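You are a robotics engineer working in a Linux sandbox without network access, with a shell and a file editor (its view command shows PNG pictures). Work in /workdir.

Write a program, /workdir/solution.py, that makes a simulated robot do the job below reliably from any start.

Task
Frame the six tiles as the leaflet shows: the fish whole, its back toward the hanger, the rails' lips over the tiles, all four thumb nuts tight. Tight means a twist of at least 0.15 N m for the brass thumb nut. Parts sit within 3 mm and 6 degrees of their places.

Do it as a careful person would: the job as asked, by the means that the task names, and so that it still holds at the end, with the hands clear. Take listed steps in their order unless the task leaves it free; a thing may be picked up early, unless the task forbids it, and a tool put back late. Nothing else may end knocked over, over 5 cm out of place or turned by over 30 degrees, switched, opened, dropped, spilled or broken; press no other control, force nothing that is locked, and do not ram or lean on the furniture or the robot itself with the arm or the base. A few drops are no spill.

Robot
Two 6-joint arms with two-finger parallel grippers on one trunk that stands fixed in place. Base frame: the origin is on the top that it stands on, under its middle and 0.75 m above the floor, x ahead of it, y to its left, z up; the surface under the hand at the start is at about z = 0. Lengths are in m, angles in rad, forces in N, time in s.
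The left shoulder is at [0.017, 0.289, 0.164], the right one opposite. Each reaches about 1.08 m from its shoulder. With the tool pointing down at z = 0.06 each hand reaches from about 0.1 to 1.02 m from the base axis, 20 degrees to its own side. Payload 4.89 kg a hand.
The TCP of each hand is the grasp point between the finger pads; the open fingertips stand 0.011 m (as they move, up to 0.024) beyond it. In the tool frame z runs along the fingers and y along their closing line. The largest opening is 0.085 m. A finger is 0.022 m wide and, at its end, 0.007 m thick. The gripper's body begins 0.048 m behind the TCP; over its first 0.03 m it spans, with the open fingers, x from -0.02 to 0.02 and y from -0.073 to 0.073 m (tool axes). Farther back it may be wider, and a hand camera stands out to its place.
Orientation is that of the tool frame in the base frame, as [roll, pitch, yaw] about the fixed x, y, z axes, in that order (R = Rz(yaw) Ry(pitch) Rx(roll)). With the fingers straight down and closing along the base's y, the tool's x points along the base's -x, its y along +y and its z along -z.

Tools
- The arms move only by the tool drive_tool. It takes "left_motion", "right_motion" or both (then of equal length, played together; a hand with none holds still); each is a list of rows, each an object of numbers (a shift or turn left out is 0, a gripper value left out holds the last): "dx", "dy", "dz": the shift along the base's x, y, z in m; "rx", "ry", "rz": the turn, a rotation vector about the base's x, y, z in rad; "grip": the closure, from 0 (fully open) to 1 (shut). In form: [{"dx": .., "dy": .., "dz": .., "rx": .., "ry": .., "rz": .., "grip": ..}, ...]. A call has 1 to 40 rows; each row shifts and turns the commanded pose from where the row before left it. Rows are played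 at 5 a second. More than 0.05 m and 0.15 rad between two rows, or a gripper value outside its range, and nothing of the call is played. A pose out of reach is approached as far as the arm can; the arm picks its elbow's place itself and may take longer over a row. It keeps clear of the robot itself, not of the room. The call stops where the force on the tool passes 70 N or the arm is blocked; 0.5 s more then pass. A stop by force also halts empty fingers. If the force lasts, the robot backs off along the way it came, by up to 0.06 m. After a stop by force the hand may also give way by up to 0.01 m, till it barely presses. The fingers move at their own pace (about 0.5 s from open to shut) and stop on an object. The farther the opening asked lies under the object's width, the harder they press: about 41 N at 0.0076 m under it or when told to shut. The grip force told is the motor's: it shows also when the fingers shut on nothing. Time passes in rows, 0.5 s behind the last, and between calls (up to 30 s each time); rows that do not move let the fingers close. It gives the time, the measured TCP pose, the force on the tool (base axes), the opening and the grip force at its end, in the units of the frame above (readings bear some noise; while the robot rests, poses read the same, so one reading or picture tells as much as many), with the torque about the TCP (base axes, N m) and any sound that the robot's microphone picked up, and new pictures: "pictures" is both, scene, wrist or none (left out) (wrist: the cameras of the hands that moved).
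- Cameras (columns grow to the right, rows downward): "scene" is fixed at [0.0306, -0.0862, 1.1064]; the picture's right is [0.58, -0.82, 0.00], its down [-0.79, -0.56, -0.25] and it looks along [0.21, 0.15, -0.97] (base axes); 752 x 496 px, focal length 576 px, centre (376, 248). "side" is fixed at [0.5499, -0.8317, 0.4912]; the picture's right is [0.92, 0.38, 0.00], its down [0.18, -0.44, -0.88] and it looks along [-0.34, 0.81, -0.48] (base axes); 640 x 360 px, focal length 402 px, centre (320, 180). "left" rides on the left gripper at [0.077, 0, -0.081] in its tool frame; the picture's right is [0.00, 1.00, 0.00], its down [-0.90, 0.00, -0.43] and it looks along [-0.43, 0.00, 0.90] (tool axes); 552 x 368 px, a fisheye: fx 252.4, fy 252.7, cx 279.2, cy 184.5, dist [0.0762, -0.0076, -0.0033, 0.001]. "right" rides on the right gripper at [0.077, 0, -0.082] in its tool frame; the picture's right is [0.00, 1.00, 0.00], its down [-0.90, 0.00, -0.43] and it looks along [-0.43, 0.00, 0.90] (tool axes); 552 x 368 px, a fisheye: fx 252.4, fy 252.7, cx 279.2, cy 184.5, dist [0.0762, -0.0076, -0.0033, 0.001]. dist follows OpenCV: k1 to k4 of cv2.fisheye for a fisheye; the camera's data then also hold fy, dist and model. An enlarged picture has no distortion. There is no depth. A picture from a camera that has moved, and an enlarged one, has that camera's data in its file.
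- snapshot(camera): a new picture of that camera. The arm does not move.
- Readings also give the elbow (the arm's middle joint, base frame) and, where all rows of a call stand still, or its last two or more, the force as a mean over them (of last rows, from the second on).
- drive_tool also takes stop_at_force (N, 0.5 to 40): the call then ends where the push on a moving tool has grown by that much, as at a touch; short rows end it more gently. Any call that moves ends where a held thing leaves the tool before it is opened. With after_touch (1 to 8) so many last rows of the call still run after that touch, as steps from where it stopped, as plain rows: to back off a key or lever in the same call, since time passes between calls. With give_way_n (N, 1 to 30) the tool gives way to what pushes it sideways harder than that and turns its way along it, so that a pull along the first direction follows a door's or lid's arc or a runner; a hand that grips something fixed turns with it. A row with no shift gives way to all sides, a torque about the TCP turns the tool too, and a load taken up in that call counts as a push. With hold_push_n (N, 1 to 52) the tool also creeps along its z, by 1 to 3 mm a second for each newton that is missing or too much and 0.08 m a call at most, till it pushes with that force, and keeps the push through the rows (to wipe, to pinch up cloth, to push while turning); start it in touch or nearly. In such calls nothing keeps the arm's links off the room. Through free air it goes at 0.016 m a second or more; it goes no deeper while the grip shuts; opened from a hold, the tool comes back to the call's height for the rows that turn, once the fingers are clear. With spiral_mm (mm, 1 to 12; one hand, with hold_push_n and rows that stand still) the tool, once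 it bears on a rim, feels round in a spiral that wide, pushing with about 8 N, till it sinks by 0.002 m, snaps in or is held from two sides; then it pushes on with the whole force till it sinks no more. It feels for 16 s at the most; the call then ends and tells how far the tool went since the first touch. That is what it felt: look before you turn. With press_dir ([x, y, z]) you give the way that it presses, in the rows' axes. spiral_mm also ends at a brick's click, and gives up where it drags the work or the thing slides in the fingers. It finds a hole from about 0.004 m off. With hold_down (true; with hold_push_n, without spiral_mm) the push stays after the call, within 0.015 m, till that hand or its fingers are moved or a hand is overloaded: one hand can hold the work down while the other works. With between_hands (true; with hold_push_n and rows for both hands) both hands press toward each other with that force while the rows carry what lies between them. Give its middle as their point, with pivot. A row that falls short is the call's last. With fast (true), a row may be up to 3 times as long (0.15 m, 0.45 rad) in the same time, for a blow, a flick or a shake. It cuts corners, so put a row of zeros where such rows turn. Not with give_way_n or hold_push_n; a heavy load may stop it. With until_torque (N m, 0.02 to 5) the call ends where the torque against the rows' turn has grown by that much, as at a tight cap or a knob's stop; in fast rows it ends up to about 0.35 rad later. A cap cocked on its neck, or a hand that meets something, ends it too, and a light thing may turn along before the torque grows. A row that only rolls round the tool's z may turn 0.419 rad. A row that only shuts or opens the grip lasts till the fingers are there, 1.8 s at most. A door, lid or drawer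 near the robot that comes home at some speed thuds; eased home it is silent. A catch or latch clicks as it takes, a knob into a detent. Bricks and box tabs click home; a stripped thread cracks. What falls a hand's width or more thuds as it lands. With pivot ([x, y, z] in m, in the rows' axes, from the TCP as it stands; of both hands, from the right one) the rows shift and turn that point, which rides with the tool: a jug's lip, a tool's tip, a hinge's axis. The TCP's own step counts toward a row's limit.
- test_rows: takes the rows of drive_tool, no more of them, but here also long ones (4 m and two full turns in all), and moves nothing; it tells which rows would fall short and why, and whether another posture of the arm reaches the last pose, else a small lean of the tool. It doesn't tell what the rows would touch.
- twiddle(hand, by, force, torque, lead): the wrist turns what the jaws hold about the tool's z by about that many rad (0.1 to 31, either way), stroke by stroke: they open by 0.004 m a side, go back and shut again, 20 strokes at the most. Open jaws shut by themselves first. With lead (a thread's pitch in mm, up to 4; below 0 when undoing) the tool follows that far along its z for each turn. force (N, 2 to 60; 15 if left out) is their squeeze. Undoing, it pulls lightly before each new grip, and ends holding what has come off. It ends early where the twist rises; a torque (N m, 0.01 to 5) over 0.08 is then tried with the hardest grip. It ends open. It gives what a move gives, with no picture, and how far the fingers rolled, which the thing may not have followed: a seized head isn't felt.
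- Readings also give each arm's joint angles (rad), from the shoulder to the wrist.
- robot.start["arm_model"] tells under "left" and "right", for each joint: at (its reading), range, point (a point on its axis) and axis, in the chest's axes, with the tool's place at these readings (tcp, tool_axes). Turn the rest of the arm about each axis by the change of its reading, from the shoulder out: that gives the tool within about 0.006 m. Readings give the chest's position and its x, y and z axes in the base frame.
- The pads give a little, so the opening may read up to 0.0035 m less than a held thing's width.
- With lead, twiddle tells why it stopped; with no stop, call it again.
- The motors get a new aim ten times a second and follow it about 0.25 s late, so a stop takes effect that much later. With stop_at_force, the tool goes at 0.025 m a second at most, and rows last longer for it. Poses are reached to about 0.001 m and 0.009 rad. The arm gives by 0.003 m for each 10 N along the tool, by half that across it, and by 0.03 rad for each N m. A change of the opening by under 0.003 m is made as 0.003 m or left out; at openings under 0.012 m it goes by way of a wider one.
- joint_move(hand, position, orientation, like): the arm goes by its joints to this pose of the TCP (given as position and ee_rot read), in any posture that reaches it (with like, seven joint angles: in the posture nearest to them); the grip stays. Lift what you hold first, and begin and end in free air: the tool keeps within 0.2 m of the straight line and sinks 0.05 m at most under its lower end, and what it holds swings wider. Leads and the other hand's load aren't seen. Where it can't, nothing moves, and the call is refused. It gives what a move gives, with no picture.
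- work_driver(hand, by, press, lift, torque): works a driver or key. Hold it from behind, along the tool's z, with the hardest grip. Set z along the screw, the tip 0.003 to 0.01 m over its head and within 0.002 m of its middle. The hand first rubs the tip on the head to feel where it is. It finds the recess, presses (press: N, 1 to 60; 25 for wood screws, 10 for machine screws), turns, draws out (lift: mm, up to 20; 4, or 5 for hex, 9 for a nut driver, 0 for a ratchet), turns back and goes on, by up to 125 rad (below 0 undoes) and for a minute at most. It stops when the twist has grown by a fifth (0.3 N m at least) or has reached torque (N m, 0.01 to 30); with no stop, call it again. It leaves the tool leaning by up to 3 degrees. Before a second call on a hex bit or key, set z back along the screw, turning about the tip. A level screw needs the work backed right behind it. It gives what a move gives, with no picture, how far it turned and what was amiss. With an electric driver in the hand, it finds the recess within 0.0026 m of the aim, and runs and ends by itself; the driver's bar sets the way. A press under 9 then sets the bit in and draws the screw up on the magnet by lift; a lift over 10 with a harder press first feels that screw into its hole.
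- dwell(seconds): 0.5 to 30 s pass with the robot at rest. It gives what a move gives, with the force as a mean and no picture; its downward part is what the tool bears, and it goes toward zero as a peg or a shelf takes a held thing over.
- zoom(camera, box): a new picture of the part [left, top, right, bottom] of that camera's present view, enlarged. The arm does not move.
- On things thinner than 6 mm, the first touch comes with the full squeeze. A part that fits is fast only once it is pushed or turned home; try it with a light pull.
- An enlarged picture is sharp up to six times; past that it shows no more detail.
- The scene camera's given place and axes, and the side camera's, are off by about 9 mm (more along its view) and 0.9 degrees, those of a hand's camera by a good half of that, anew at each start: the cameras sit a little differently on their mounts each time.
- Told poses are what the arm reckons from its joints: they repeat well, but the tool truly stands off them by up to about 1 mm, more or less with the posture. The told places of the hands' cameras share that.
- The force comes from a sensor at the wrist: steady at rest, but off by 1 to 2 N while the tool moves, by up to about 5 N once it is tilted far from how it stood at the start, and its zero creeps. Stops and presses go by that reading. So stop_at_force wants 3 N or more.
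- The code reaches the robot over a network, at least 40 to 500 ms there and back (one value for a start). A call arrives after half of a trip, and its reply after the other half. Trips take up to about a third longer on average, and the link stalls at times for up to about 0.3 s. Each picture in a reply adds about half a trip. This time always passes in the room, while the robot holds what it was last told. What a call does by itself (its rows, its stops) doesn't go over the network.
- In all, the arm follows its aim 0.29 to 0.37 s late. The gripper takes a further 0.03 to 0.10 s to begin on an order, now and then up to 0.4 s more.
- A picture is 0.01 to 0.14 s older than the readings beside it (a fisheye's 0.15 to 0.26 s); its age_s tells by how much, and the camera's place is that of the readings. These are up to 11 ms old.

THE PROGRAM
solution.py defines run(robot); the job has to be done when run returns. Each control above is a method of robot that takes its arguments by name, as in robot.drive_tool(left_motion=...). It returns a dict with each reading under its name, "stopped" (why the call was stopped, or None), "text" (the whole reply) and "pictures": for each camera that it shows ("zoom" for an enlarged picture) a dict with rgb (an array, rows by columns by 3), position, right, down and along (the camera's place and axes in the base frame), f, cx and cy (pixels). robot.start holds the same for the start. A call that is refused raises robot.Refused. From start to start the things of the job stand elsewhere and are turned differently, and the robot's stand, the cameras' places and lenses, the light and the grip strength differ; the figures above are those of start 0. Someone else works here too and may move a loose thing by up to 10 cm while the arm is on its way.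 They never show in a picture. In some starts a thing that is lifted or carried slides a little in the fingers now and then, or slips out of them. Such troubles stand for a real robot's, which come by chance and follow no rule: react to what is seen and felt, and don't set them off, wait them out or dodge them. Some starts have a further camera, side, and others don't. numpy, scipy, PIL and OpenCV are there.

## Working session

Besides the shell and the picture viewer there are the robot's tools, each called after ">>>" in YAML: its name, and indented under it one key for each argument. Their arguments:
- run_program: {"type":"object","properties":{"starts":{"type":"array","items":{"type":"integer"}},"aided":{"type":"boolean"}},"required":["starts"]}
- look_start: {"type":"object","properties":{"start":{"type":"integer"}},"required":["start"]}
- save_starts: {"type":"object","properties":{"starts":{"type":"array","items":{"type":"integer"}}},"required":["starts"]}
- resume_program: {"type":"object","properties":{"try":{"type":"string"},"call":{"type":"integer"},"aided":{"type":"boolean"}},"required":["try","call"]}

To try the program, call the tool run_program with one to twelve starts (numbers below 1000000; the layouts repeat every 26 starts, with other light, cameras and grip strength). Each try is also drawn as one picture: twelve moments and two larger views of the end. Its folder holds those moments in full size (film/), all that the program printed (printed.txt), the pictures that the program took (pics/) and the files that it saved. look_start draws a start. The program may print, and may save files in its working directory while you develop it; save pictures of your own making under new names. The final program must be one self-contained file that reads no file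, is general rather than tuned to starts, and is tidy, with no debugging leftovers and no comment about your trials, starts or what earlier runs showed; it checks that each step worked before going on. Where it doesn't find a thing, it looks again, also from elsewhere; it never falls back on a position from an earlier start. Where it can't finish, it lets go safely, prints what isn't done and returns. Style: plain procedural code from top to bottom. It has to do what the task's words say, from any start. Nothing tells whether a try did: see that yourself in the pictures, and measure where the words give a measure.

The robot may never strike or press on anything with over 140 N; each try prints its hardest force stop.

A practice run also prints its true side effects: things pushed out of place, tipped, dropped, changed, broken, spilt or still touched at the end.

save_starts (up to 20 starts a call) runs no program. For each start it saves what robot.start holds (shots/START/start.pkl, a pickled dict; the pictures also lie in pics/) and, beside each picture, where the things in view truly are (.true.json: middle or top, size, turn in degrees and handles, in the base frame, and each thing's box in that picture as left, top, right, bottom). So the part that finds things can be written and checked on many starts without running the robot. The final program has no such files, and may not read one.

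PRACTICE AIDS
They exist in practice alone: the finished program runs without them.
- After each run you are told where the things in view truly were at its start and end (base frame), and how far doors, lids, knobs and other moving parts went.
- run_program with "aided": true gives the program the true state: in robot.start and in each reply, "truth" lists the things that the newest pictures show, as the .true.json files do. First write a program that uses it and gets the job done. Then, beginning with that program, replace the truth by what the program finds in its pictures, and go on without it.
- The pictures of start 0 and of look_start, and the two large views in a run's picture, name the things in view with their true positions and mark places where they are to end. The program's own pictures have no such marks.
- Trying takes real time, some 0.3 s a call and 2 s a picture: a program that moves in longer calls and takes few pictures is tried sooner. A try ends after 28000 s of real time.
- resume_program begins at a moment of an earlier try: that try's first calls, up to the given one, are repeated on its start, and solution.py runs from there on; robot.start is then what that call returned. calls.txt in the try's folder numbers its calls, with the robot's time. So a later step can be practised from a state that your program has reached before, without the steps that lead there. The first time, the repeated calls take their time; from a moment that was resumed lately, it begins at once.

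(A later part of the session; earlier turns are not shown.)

View /workdir/tmp/a.png

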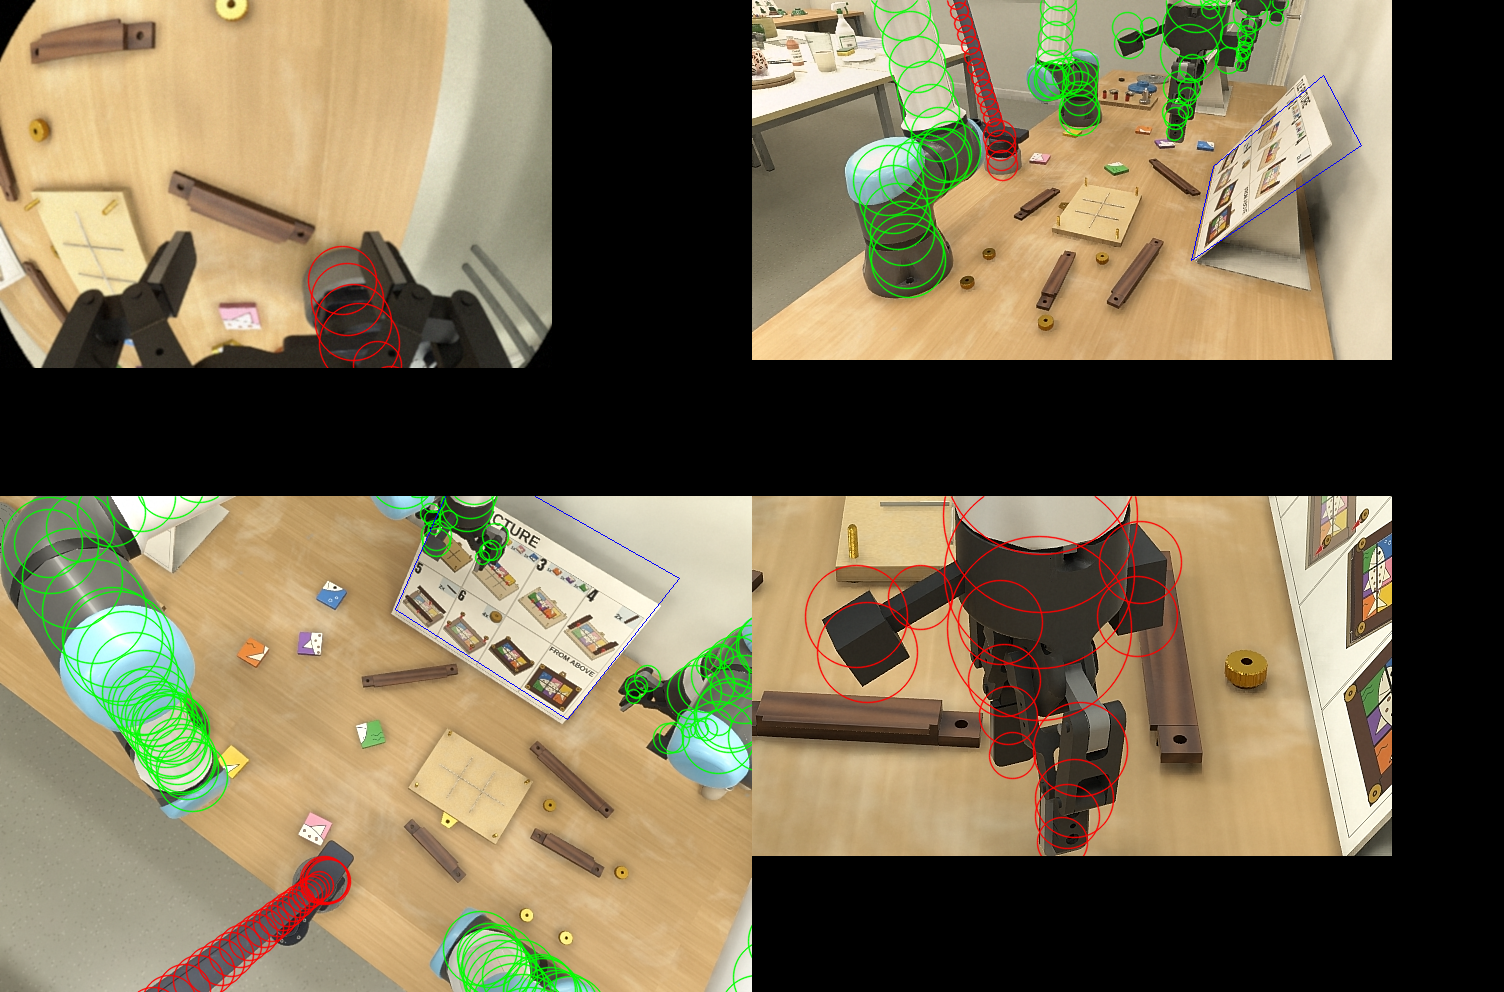

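```bash
cd /workdir && ls -la . src dev tmp runs && cat src/00_head.py src/10_geometry.py src/20_shapes.py
```

```text
.:
total 64
drwxr-xr-x 10 agent agent  4096 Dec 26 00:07 .
drwxr-xr-x 22 root  root   4096 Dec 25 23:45 ..
drwxr-xr-x  2 agent agent  4096 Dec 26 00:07 __pycache__
drwxr-xr-x  2 agent agent  4096 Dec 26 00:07 dev
drwxr-xr-x  2 agent agent  4096 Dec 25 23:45 pics
drwxr-xr-x  7 agent agent  4096 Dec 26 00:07 runs
drwxr-xr-x 28 agent agent  4096 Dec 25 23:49 shots
-rw-r--r--  1 agent agent 22750 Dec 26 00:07 solution.py
drwxr-xr-x  2 agent agent  4096 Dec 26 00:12 src
drwxr-xr-x  3 agent agent  4096 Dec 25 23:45 start0
drwxr-xr-x  2 agent agent  4096 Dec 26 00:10 tmp

dev:
total 28
drwxr-xr-x  2 agent agent 4096 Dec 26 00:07 .
drwxr-xr-x 10 agent agent 4096 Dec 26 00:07 ..
-rw-r--r--  1 agent agent 2014 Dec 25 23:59 base.py
-rwxr-xr-x  1 agent agent  279 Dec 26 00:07 build.sh
-rw-r--r--  1 agent agent 2241 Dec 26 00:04 dims.py
-rw-r--r--  1 agent agent  842 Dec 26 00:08 head.py
-rw-r--r--  1 agent agent  561 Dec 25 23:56 tile.py

runs:
total 28
drwxr-xr-x  7 agent agent 4096 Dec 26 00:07 .
drwxr-xr-x 10 agent agent 4096 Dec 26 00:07 ..
drwxr-xr-x  4 agent agent 4096 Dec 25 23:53 003_start17
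drwxr-xr-x  4 agent agent 4096 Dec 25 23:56 004_start17
drwxr-xr-x  4 agent agent 4096 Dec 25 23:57 005_start17
drwxr-xr-x  4 agent agent 4096 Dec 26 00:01 006_start17
drwxr-xr-x  4 agent agent 4096 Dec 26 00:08 007_start17

src:
total 52
drwxr-xr-x  2 agent agent  4096 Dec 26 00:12 .
drwxr-xr-x 10 agent agent  4096 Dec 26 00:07 ..
-rw-r--r--  1 agent agent  1150 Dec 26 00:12 00_head.py
-rw-r--r--  1 agent agent   867 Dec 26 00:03 10_geometry.py
-rw-r--r--  1 agent agent  3524 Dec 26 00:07 20_shapes.py
-rw-r--r--  1 agent agent 11061 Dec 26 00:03 30_fit.py
-rw-r--r--  1 agent agent  4622 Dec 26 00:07 40_motion.py
-rw-r--r--  1 agent agent 10435 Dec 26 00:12 50_plan.py

tmp:
total 17032
drwxr-xr-x  2 agent agent    4096 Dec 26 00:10 .
drwxr-xr-x 10 agent agent    4096 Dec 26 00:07 ..
-rw-r--r--  1 agent agent     440 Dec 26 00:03 CB.pkl
-rw-r--r--  1 agent agent     440 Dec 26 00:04 CB2.pkl
-rw-r--r--  1 agent agent     474 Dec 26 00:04 CB3.pkl
-rw-r--r--  1 agent agent 1739358 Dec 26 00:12 a.png
-rw-r--r--  1 agent agent  826921 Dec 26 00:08 b.png
-rw-r--r--  1 agent agent    2139 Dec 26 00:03 cal.py
-rw-r--r--  1 agent agent     578 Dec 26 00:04 cal2.py
-rw-r--r--  1 agent agent    2721 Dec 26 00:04 cal3.py
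-rw-r--r--  1 agent agent    1422 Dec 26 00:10 lay.py
-rw-r--r--  1 agent agent 3460275 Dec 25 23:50 m0.png
-rw-r--r--  1 agent agent 3352089 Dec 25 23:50 m12.png
-rw-r--r--  1 agent agent 3477445 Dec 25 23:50 m18.png
-rw-r--r--  1 agent agent 1093207 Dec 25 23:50 m24.png
-rw-r--r--  1 agent agent 3432812 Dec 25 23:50 m6.png
-rw-r--r--  1 agent agent     427 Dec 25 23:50 mont.py
-rw-r--r--  1 agent agent    1022 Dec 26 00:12 v.py
-rw-r--r--  1 agent agent    2091 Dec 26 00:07 x1.py
"""Frames six picture tiles on their backboard: tiles, short rails, long rails, then the thumb nuts."""

import cv2
import numpy as np
from numpy.linalg import inv
from scipy.ndimage import gaussian_filter1d
from scipy.spatial.distance import cdist
from scipy.spatial.transform import Rotation

MM = 0.001
HANDS = ("left", "right")
STUDS = [(x * 87.1 * MM, y * 61.6 * MM) for x, y in ((1, 1), (-1, -1), (1, -1), (-1, 1))]
BOARD_TOP = 14 * MM
PIXEL_CENTRE = 0.5
FISHEYE_RIM = 1.1
EDGE_NOISE = 0.5
FULL_GAP = 85.2 * MM
AIM_STEP = np.array([MM, MM, MM, np.radians(0.5)])
TOOL_TO_HAND = np.diag([-1.0, 1.0, -1.0])

ARM_BASE = {"left": np.array([0.06, 0.42]), "right": np.array([0.06, -0.42])}
INWARD = {"left": -1, "right": 1}
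WRIST_ASIDE = 0.134
WRIST_RANGE = 2.9
POLE = np.array([(0, 0, z, 0.043) for z in (0.0, 0.03, 0.06, 0.085)]
                + [(0.015 - 0.24 * z, 0, z, 0.025) for z in np.arange(0.11, 0.8, 0.025)])
LEAFLET = (0.42, 0.193, 0.265)
TRAVEL_HEIGHT = 0.085
PARKING_HEIGHT = 0.33
TILE_PITCH = 51 * MM
TILE_PLACES = {"pink": (0, 1), "blue": (-1, 1), "yellow": (1, 1), "purple": (0, -1), "green": (-1, -1), "orange": (1, -1)}

cell = {}

# ---------------------------------------------------------------- poses

def pose_at(x=0.0, y=0.0, z=0.0, yaw=0.0):
    c, s = np.cos(yaw), np.sin(yaw)
    return np.array([[c, -s, 0, x], [s, c, 0, y], [0, 0, 1, z], [0, 0, 0, 1.0]])


def small_move(step):
    """The pose for a shift (three numbers) and a rotation vector (three more)."""
    pose = np.eye(4)
    pose[:3, :3] = cv2.Rodrigues(np.array(step[3:6], float))[0]
    pose[:3, 3] = step[:3]
    return pose


def moved(pose, points):
    return np.asarray(points, float) @ pose[:3, :3].T + pose[:3, 3]


def yaw_of(pose):
    return float(np.arctan2(pose[1, 0], pose[0, 0]))


def wrapped(angle):
    return (angle + np.pi) % (2 * np.pi) - np.pi


def levelled(pose, z):
    return pose_at(pose[0, 3], pose[1, 3], z, yaw_of(pose))


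def apart(a, b):
    return float(np.linalg.norm(a[:2, 3] - b[:2, 3]))

# ---------------------------------------------------------------- shapes
# A shape has its origin under its middle. Lines, ribs and rings are its edges; boxes and posts are its solids.

def shape_of(outline, boxes=(), posts=(), rings=(), lines=(), ribs=()):
    """A shape from measures in mm. The edges of its boxes count among its lines."""
    lines = [np.array(line, float) for line in lines]
    for low, high in boxes:
        corners = [np.where(pick, high, low) for pick in np.ndindex(2, 2, 2)]
        lines += [np.array([corners[i], corners[i | bit]]) for i in range(8) for bit in (1, 2, 4) if not i & bit]
    return {"outline": np.array(outline) * MM, "boxes": [np.array(box) * MM for box in boxes],
            "posts": [np.array(post) * MM for post in posts], "lines": [line * MM for line in lines],
            "rings": [(*np.array(ring[:4]) * MM, ring[4]) for ring in rings],
            "ribs": [np.array(rib) * MM for rib in ribs]}


def rail_shape(hole, lip, lap_bottom, lap_top):
    """A rail along x, its lip toward +y, with a half lap and a hole at either end."""
    end, body = hole + 10.8, hole - 11.4
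    return shape_of([(-end, -11, 0), (end, 15, 15)],
                    boxes=[[(-body, -10.8, 0), (body, 10.8, 15)], [(-lip, 10.8, 11), (lip, 15, 15)],
                           [(body, -10.8, lap_bottom), (end, 10.8, lap_top)],
                           [(-end, -10.8, lap_bottom), (-body, 10.8, lap_top)]],
                    rings=[(side * hole, 0, lap_top, 3.6, 24) for side in (-1, 1)])


def board_shape():
    corners = [(97.8, 72.4, 14), (-97.8, 72.4, 14), (-97.8, -72.4, 14), (97.8, -72.4, 14)]
    studs = [(x / MM, y / MM) for x, y in STUDS]
    return shape_of([(-98, -72.5, 0), (98, 72.5, 37)],
                    lines=[(corners[i - 1], corners[i]) for i in range(4)],
                    ribs=[[(-70, 0, 16.2), (70, 0, 16.2)]] + [[(x, -45, 16.2), (x, 45, 16.2)] for x in (-25.5, 25.5)],
                    posts=[(x, y, 2.85, 14, 35.5) for x, y in studs],
                    rings=[(x, y, 37.1, 1.9, 10) for x, y in studs])


def fingertip_drop(gap):
    """How far the fingertips stand under the TCP at this opening."""
    return float(np.interp(gap / MM, [0, 24.5, 34.3, 48.5, 64.3, 85], [23.8, 23.6, 22.8, 21.1, 17.8, 11])) * MM


def gripper_shape(gap):
    """What of a gripper may hide things, in the hand's frame: z up, y along the closing line, the camera at -x."""
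    half, tip = gap / MM / 2, -fingertip_drop(gap) / MM
    finger = [[(-11.7, half - 0.7, tip - 0.7), (11.7, half + 8.5, tip + 38)],
              [(-10, half, tip + 12), (10, half + 17, tip + 38)],
              [(-20, 7, tip + 36), (20, half + 45, 60)]]
    other = [[(low[0], -high[1], low[2]), (high[0], -low[1], high[2])] for low, high in finger]
    return shape_of([(-20, -73, tip), (20, 73, 140)], boxes=finger + other + [[(-30, -45, 46), (30, 45, 140)]])


def outline_corners(shape, pose, margin=0.0):
    low, high = shape["outline"] + [[-margin, -margin, 0], [margin, margin, 0]]
    return moved(pose, [np.where(pick, high, low) for pick in np.ndindex(2, 2, 2)])


SHAPES = {
    "board": board_shape(),
    "tile": shape_of([(-24, -24, 0), (24, 24, 10)], boxes=[[(-23.9, -23.9, 0), (23.9, 23.9, 10)]]),
    "short rail": rail_shape(61.6, 45.8, 0, 7.5),
    "long rail": rail_shape(87.1, 75.1, 7.5, 15),
    "nut": shape_of([(-12, -12, 0), (12, 12, 14)], posts=[(0, 0, 11.9, 6, 13.5)],
                    rings=[(0, 0, 14, 3.28, 28), (0, 0, 14, 11.3, 44), (0, 0, 6, 11.9, 44)]),
}
```

```bash
cd /workdir && cat src/30_fit.py src/40_motion.py
```

```text
# ---------------------------------------------------------------- pictures

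def camera_pose(picture):
    pose = np.eye(4)
    axes = np.stack([picture["right"], picture["down"], picture["along"]], axis=1)
    pose[:3, :3] = Rotation.from_matrix(axes).as_matrix()
    pose[:3, 3] = picture["position"]
    return pose


def make_view(picture, correction, blockers=()):
    """A picture with its corrected camera pose and the (pose, shape) pairs that may hide things in it."""
    return {"rgb": picture["rgb"], "pose": camera_pose(picture) @ correction, "dist": picture.get("dist"),
            "f": np.array([picture["f"], picture.get("fy", picture["f"])]),
            "centre": np.array([picture["cx"], picture["cy"]]) - PIXEL_CENTRE, "blockers": list(blockers),
            "log": np.log(picture["rgb"].astype(np.float32) + 25.0)}


def pixels(view, points):
    """Where points, given in the camera's frame, show in the picture."""
    flat, depth = points[..., :2], points[..., 2]
    if view["dist"] is None:
        return view["centre"] + view["f"] * flat / np.maximum(depth, 1e-3)[..., None]
    radius = np.maximum(np.linalg.norm(flat, axis=-1), 1e-9)
    angle = np.minimum(np.arctan2(radius, depth), 1.5)
    bent = angle * np.polyval([*view["dist"][::-1], 1.0], angle ** 2)
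    return view["centre"] + view["f"] * flat * (bent / radius)[..., None]


def project(view, points):
    return pixels(view, moved(inv(view["pose"]), points))


def in_picture(view, uv, border=3):
    height, width = view["rgb"].shape[:2]
    inside = ((uv >= border) & (uv < [width - 1 - border, height - 1 - border])).all(axis=-1)
    if view["dist"] is not None:
        inside &= np.linalg.norm((uv - view["centre"]) / view["f"], axis=-1) < FISHEYE_RIM
    return inside


def sample(image, uv):
    uv = np.asarray(uv, np.float32)
    return cv2.remap(image, uv[..., 0], uv[..., 1], cv2.INTER_LINEAR, borderMode=cv2.BORDER_REPLICATE)


def hidden(points, eye, solids):
    """Which points the solids hide from the eye; all in the base frame."""
    result = np.zeros(len(points), bool)
    for pose, shape in solids:
        start = moved(inv(pose), points)
        ray = moved(inv(pose), eye) - start
        ray[np.abs(ray) < 1e-9] = 1e-9
        length = np.linalg.norm(ray, axis=1)
        for low, high in shape["boxes"]:
            a, b = (low - start) / ray, (high - start) / ray
            enter, leave = np.minimum(a, b).max(axis=1), np.maximum(a, b).min(axis=1)
            result |= (np.minimum(leave, 1) - np.maximum(enter, 0)) * length > 0.3 * MM
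        for x, y, radius, bottom, top in shape["posts"]:
            offset = start[:, :2] - (x, y)
            square = (ray[:, :2] ** 2).sum(axis=1)
            middle = -(offset * ray[:, :2]).sum(axis=1) / square
            half = np.sqrt(np.maximum(middle ** 2 - ((offset ** 2).sum(axis=1) - (0.97 * radius) ** 2) / square, 0))
            a, b = (bottom - start[:, 2]) / ray[:, 2], (top - start[:, 2]) / ray[:, 2]
            enter = np.maximum(np.maximum(middle - half, np.minimum(a, b)), 0)
            leave = np.minimum(np.minimum(middle + half, np.maximum(a, b)), 1)
            result |= (leave - enter) * length > 0.3 * MM
    return result


def seen(view, points, solids=()):
    return (in_picture(view, project(view, points))
            & ~hidden(points, view["pose"][:3, 3], view["blockers"] + list(solids)))


# ---------------------------------------------------------------- fitting a shape's edges to pictures

def edge_samples(view, shape, pose):
    """Points on the shape's visible edges, the edges' directions and which of them are thin ribs."""
    eye = moved(inv(pose), view["pose"][:3, 3])
    lines = [(a, b, 3 * MM, False) for a, b in shape["lines"]] + [(a, b, 3 * MM, True) for a, b in shape["ribs"]]
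    for x, y, radius, bottom, top in shape["posts"]:
        away = np.hypot(eye[0] - x, eye[1] - y)
        for side in (-1, 1) if away > 0.02 else ():
            angle = np.arctan2(eye[1] - y, eye[0] - x) + side * np.arccos(radius / away)
            foot = [x + radius * np.cos(angle), y + radius * np.sin(angle)]
            lines.append((np.array([*foot, bottom]), np.array([*foot, top]), 1.2 * MM, False))
    points, directions, ribs = [], [], []
    for a, b, spacing, rib in lines:
        length = np.linalg.norm(b - a)
        count = max(2, int(length / spacing))
        points.append(a + np.outer((np.arange(count) + 0.5) / count, b - a))
        directions.append(np.tile((b - a) / length, (count, 1)))
        ribs.append(np.full(count, rib))
    for x, y, z, radius, count in shape["rings"]:
        angle = np.arange(count) * 2 * np.pi / count
        points.append(np.stack([x + radius * np.cos(angle), y + radius * np.sin(angle), z + 0 * angle], axis=1))
        directions.append(np.stack([-np.sin(angle), np.cos(angle), 0 * angle], axis=1))
        ribs.append(np.zeros(count, bool))
    points, directions, ribs = np.vstack(points), np.vstack(directions), np.concatenate(ribs)
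    keep = seen(view, moved(pose, points), [(pose, shape)])
    return points[keep], directions[keep], ribs[keep]


def edge_profiles(view, to_camera, points, directions, ribs, reach):
    """The edge strength along each sample's normal, up to reach (m) to either side."""
    in_camera = moved(to_camera, points)
    uv = pixels(view, in_camera)
    along = pixels(view, moved(to_camera, points + 0.1 * MM * directions)) - uv
    along /= np.maximum(np.linalg.norm(along, axis=1, keepdims=True), 1e-9)
    normal = along[:, ::-1] * [-1, 1]
    scale = view["f"][0] / np.linalg.norm(in_camera, axis=1) * MM
    unit = max(1.0, 0.15 * np.median(scale))
    half = int(np.ceil(2 * reach / MM * np.median(scale) / unit)) + 10
    offsets = np.arange(-half, half + 1) * unit / 2
    spots = uv[:, None] + offsets[None, :, None] * normal[:, None]
    colours = np.mean([sample(view["log"], spots + t * unit * along[:, None]) for t in (-2, -1, 0, 1, 2)], axis=0)
    strength = np.linalg.norm(gaussian_filter1d(colours, 1.6, axis=1, order=1), axis=2) * 2
    if ribs.any():
        width = max(2.0, 1.8 * np.median(scale) / unit)
        grey = colours[ribs, :, 2] - colours[ribs, :, 0]
        strength[ribs] = np.maximum(-gaussian_filter1d(grey, width, axis=1, order=2), 0) * width ** 2
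    return {"uv": uv, "normal": normal, "scale": scale, "offsets": offsets, "strength": strength, "unit": unit}


def nearest_edges(profiles, reach):
    """For each sample the offset (pixels) of the best edge near it, and that edge's strength."""
    strength, offsets = profiles["strength"], profiles["offsets"]
    before, middle, after = strength[:, :-2], strength[:, 1:-1], strength[:, 2:]
    spread = np.maximum(reach / MM * profiles["scale"], 1.2)[:, None]
    peaks = np.where((middle >= before) & (middle > after), middle, 0)
    best = (np.sqrt(peaks) * np.exp(-(offsets[1:-1] / spread) ** 2)).argmax(axis=1)
    row = np.arange(len(best))
    bend = np.minimum(before[row, best] - 2 * middle[row, best] + after[row, best], -1e-9)
    shift = np.clip(0.5 * (before[row, best] - after[row, best]) / bend, -0.5, 0.5)
    return offsets[best + 1] + shift * (offsets[1] - offsets[0]), peaks[row, best]


def fit_edges(views, shape, place, spreads, reaches=(1.5, 1.0, 0.6, 0.4)):
    """Finds the numbers x for which place(x, view), the shape's pose, lays its edges on those in the views.

    Spreads tell how far each number is expected to lie from zero. Gives x and the share of edges that were met.
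    """
    spreads = np.asarray(spreads, float)
    x = np.zeros(len(spreads))
    share = 0.0
    for reach in reaches:
        slopes, misses, trusts, tolerances = [], [], [], []
        for view in views:
            points, directions, ribs = edge_samples(view, shape, place(x, view))
            if len(points) < 8:
                continue
            from_base = inv(view["pose"])
            profiles = edge_profiles(view, from_base @ place(x, view), points, directions, ribs, 2 * reach * MM)
            offset, strength = nearest_edges(profiles, reach * MM)
            shifted = [pixels(view, moved(from_base @ place(x + step, view), points)) for step in 1e-5 * np.eye(len(x))]
            slope = ((np.array(shifted) - profiles["uv"]) * profiles["normal"]).sum(axis=2).T / 1e-5
            slopes.append(slope / profiles["scale"][:, None])
            misses.append(offset / profiles["scale"])
            trusts.append(np.clip((strength - 0.012) / 0.03, 0, 1))
            tolerances.append(np.maximum(0.3, 0.8 / profiles["scale"]))
        if not slopes:
            return x, 0.0
        slope, miss, trust, tolerance = (np.concatenate(a) for a in (slopes, misses, trusts, tolerances))
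        step = np.zeros(len(x))
        for _ in range(6):
            weight = trust / (1 + ((miss - slope @ step) / (0.4 * max(reach, 0.5))) ** 2) ** 2 / EDGE_NOISE ** 2
            normal = slope.T @ (slope * weight[:, None]) + np.diag(spreads ** -2)
            step = np.linalg.solve(normal, slope.T @ (weight * miss) - x / spreads ** 2)
        x = x + step
        share = float(np.mean((np.abs(miss - slope @ step) < tolerance) * np.minimum(2 * trust, 1)))
    return x, share


def search_edges(views, shape, pose, reach, turn):
    """The pose, up to reach (m) and turn (rad) from the given one, at which the shape's edges meet most contrast."""
    size = max(np.abs(np.array(shape["outline"])).max(), 0.01)
    grid = reach / 7
    shifts = np.linspace(-reach, reach, 15)
    turns = np.linspace(-turn, turn, 2 * min(int(np.ceil(turn * size / grid)), 6) + 1)
    steps = np.stack(np.meshgrid(shifts, shifts, turns), axis=-1).reshape(-1, 3)
    score = np.zeros(len(steps))
    for view in views:
        points, directions, ribs = edge_samples(view, shape, pose)
        if len(points) < 8:
            continue
        to_camera = inv(view["pose"]) @ pose
        profiles = edge_profiles(view, to_camera, points, directions, ribs, 1.5 * reach + turn * size)
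        spacing = profiles["unit"] / 2
        blur = max(0.4 * grid / MM * np.median(profiles["scale"]) / spacing, 0.5)
        strength = gaussian_filter1d(np.minimum(profiles["strength"], 0.1), blur, axis=1)
        shifted = [pixels(view, moved(to_camera @ pose_at(a, b, 0, c), points)) for a, b, c in 1e-5 * np.eye(3)]
        slope = ((np.array(shifted) - profiles["uv"]) * profiles["normal"]).sum(axis=2) / 1e-5
        index = np.rint((steps @ slope - profiles["offsets"][0]) / spacing).astype(int)
        score += strength[np.arange(len(points)), np.clip(index, 0, strength.shape[1] - 1)].sum(axis=1)
    x, y, yaw = steps[np.argmax(score - 1e-3 * np.linalg.norm(steps, axis=1))]
    return pose @ pose_at(x, y, 0, yaw)


def fit_pose(views, shape, pose, spreads, reach=0.0, turn=0.0):
    """Refines a pose in all six ways, after a search along the shape's own plane if reach is given."""
    if reach:
        pose = search_edges(views, shape, pose, reach, turn)
    x, share = fit_edges(views, shape, lambda x, view: pose @ small_move(x), spreads)
    return pose @ small_move(x), share

# ---------------------------------------------------------------- moving
# A hand's spot is (x, y, z, yaw): its TCP with the fingers straight down. At yaw 0 its camera is on the -x side.

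def call(name, **arguments):
    reply = getattr(cell["robot"], name)(**arguments)
    if "left_position" in reply:
        cell["reading"] = reply
    return reply


def hand_pose(hand):
    pose = np.eye(4)
    pose[:3, :3] = Rotation.from_euler("xyz", cell["reading"][hand + "_ee_rot"]).as_matrix() @ TOOL_TO_HAND
    pose[:3, 3] = cell["reading"][hand + "_position"]
    return pose


def spot_of(hand):
    """The hand's spot, with the yaw counted as the wrist is wound."""
    joints = cell["reading"][hand + "_joint angles"]
    wound = (joints[0] - joints[6]) * (1 if hand == "right" else -1)
    pose = hand_pose(hand)
    return np.array([*pose[:3, 3], wound + wrapped(yaw_of(pose) - wound)])


def gap_of(hand):
    return cell["reading"][hand + "_finger_gap"]


def closure(gap):
    return float(np.clip(1 - gap / FULL_GAP, 0, 1))


def on_grid(step):
    """The arm's aim moves in whole steps, so a move made of whole steps ends nearest to where it should."""
    return np.round(np.asarray(step) / AIM_STEP) * AIM_STEP


def row_of(step):
    return dict(zip(("dx", "dy", "dz", "rz"), map(float, step)))


def rows_along(start, spots, pace=0.045):
    rows, here = [], np.array(start, float)
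    for spot in spots:
        step = on_grid(spot - here)
        length = np.linalg.norm(step[:3])
        count = int(np.ceil(max(length / pace, abs(step[3]) / (0.14 if length else 0.4))))
        rows += [row_of(step / count) for _ in range(count)]
        here += step
    return rows


def play(hand, rows, **options):
    """Plays any number of rows. Gives the reason if they were stopped."""
    for first in range(0, len(rows), 40):
        reply = call("drive_tool", **{hand + "_motion": rows[first:first + 40]}, **options)
        if reply["stopped"]:
            return reply["stopped"]
    return None


def move(hand, *spots, gap=None, pace=0.045, **options):
    rows = rows_along(spot_of(hand), spots, pace) or [{}]
    if gap is not None:
        rows[0]["grip"] = closure(gap)
    return play(hand, rows, **options)


def shifted(hand, dx=0.0, dy=0.0, dz=0.0, turn=0.0):
    return spot_of(hand) + [dx, dy, dz, turn]


def set_gap(hand, gap):
    play(hand, [{"grip": closure(gap)}])


def settle(hand, spot):
    """Brings the hand upright and as near to the spot as its steps allow."""
    for _ in range(3):
        miss = spot - spot_of(hand)
        lean = np.cross(hand_pose(hand)[:3, 2], [0, 0, 1])[:2]
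        if (np.abs(miss) < 0.65 * AIM_STEP).all() and (np.abs(lean) < 0.75 * AIM_STEP[3]).all():
            return
        rows = rows_along(spot_of(hand), [spot], 0.01) or [{}]
        rx, ry = np.clip(np.round(lean / AIM_STEP[3]), -8, 8) * AIM_STEP[3]
        if play(hand, rows + [{"rx": float(rx), "ry": float(ry)}]):
            return


# ---------------------------------------------------------------- looking

def framing(camera, points):
    """The box around these points in the camera's present picture."""
    lens = dict(cell["lens"][camera])
    if camera in HANDS:
        lens["pose"] = hand_pose(camera) @ cell["mount"][camera]
    lens["pose"] = lens["pose"] @ cell["correction"][camera]
    uv = project(lens, points)
    size = np.array(lens["rgb"].shape[1::-1])
    low = np.clip(uv.min(axis=0) - 4, 0, size - 30)
    high = np.clip(uv.max(axis=0) + 4, low + 30, size)
    return [int(n) for n in (*low, *high)]


def view_from(camera, picture):
    if camera not in HANDS:
        return make_view(picture, cell["correction"][camera])
    hand = camera_pose(picture) @ inv(cell["mount"][camera])
    view = make_view(picture, cell["correction"][camera], [(hand, gripper_shape(gap_of(camera)))])
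    view["hand"] = hand
    return view


def look(camera, points=None):
    """A new view: enlarged on these points, or else the whole picture."""
    if points is None:
        return view_from(camera, call("snapshot", camera=camera)["pictures"][camera])
    return view_from(camera, call("zoom", camera=camera, box=framing(camera, points))["pictures"]["zoom"])


def begin(robot):
    cell.clear()
    cell.update(robot=robot, reading=robot.start, lens={}, mount={}, correction={}, parts=[], board=None)
    for camera, picture in robot.start["pictures"].items():
        cell["lens"][camera] = make_view(picture, np.eye(4))
        cell["correction"][camera] = np.eye(4)
    for hand in HANDS:
        cell["mount"][hand] = inv(hand_pose(hand)) @ cell["lens"][hand]["pose"]
```

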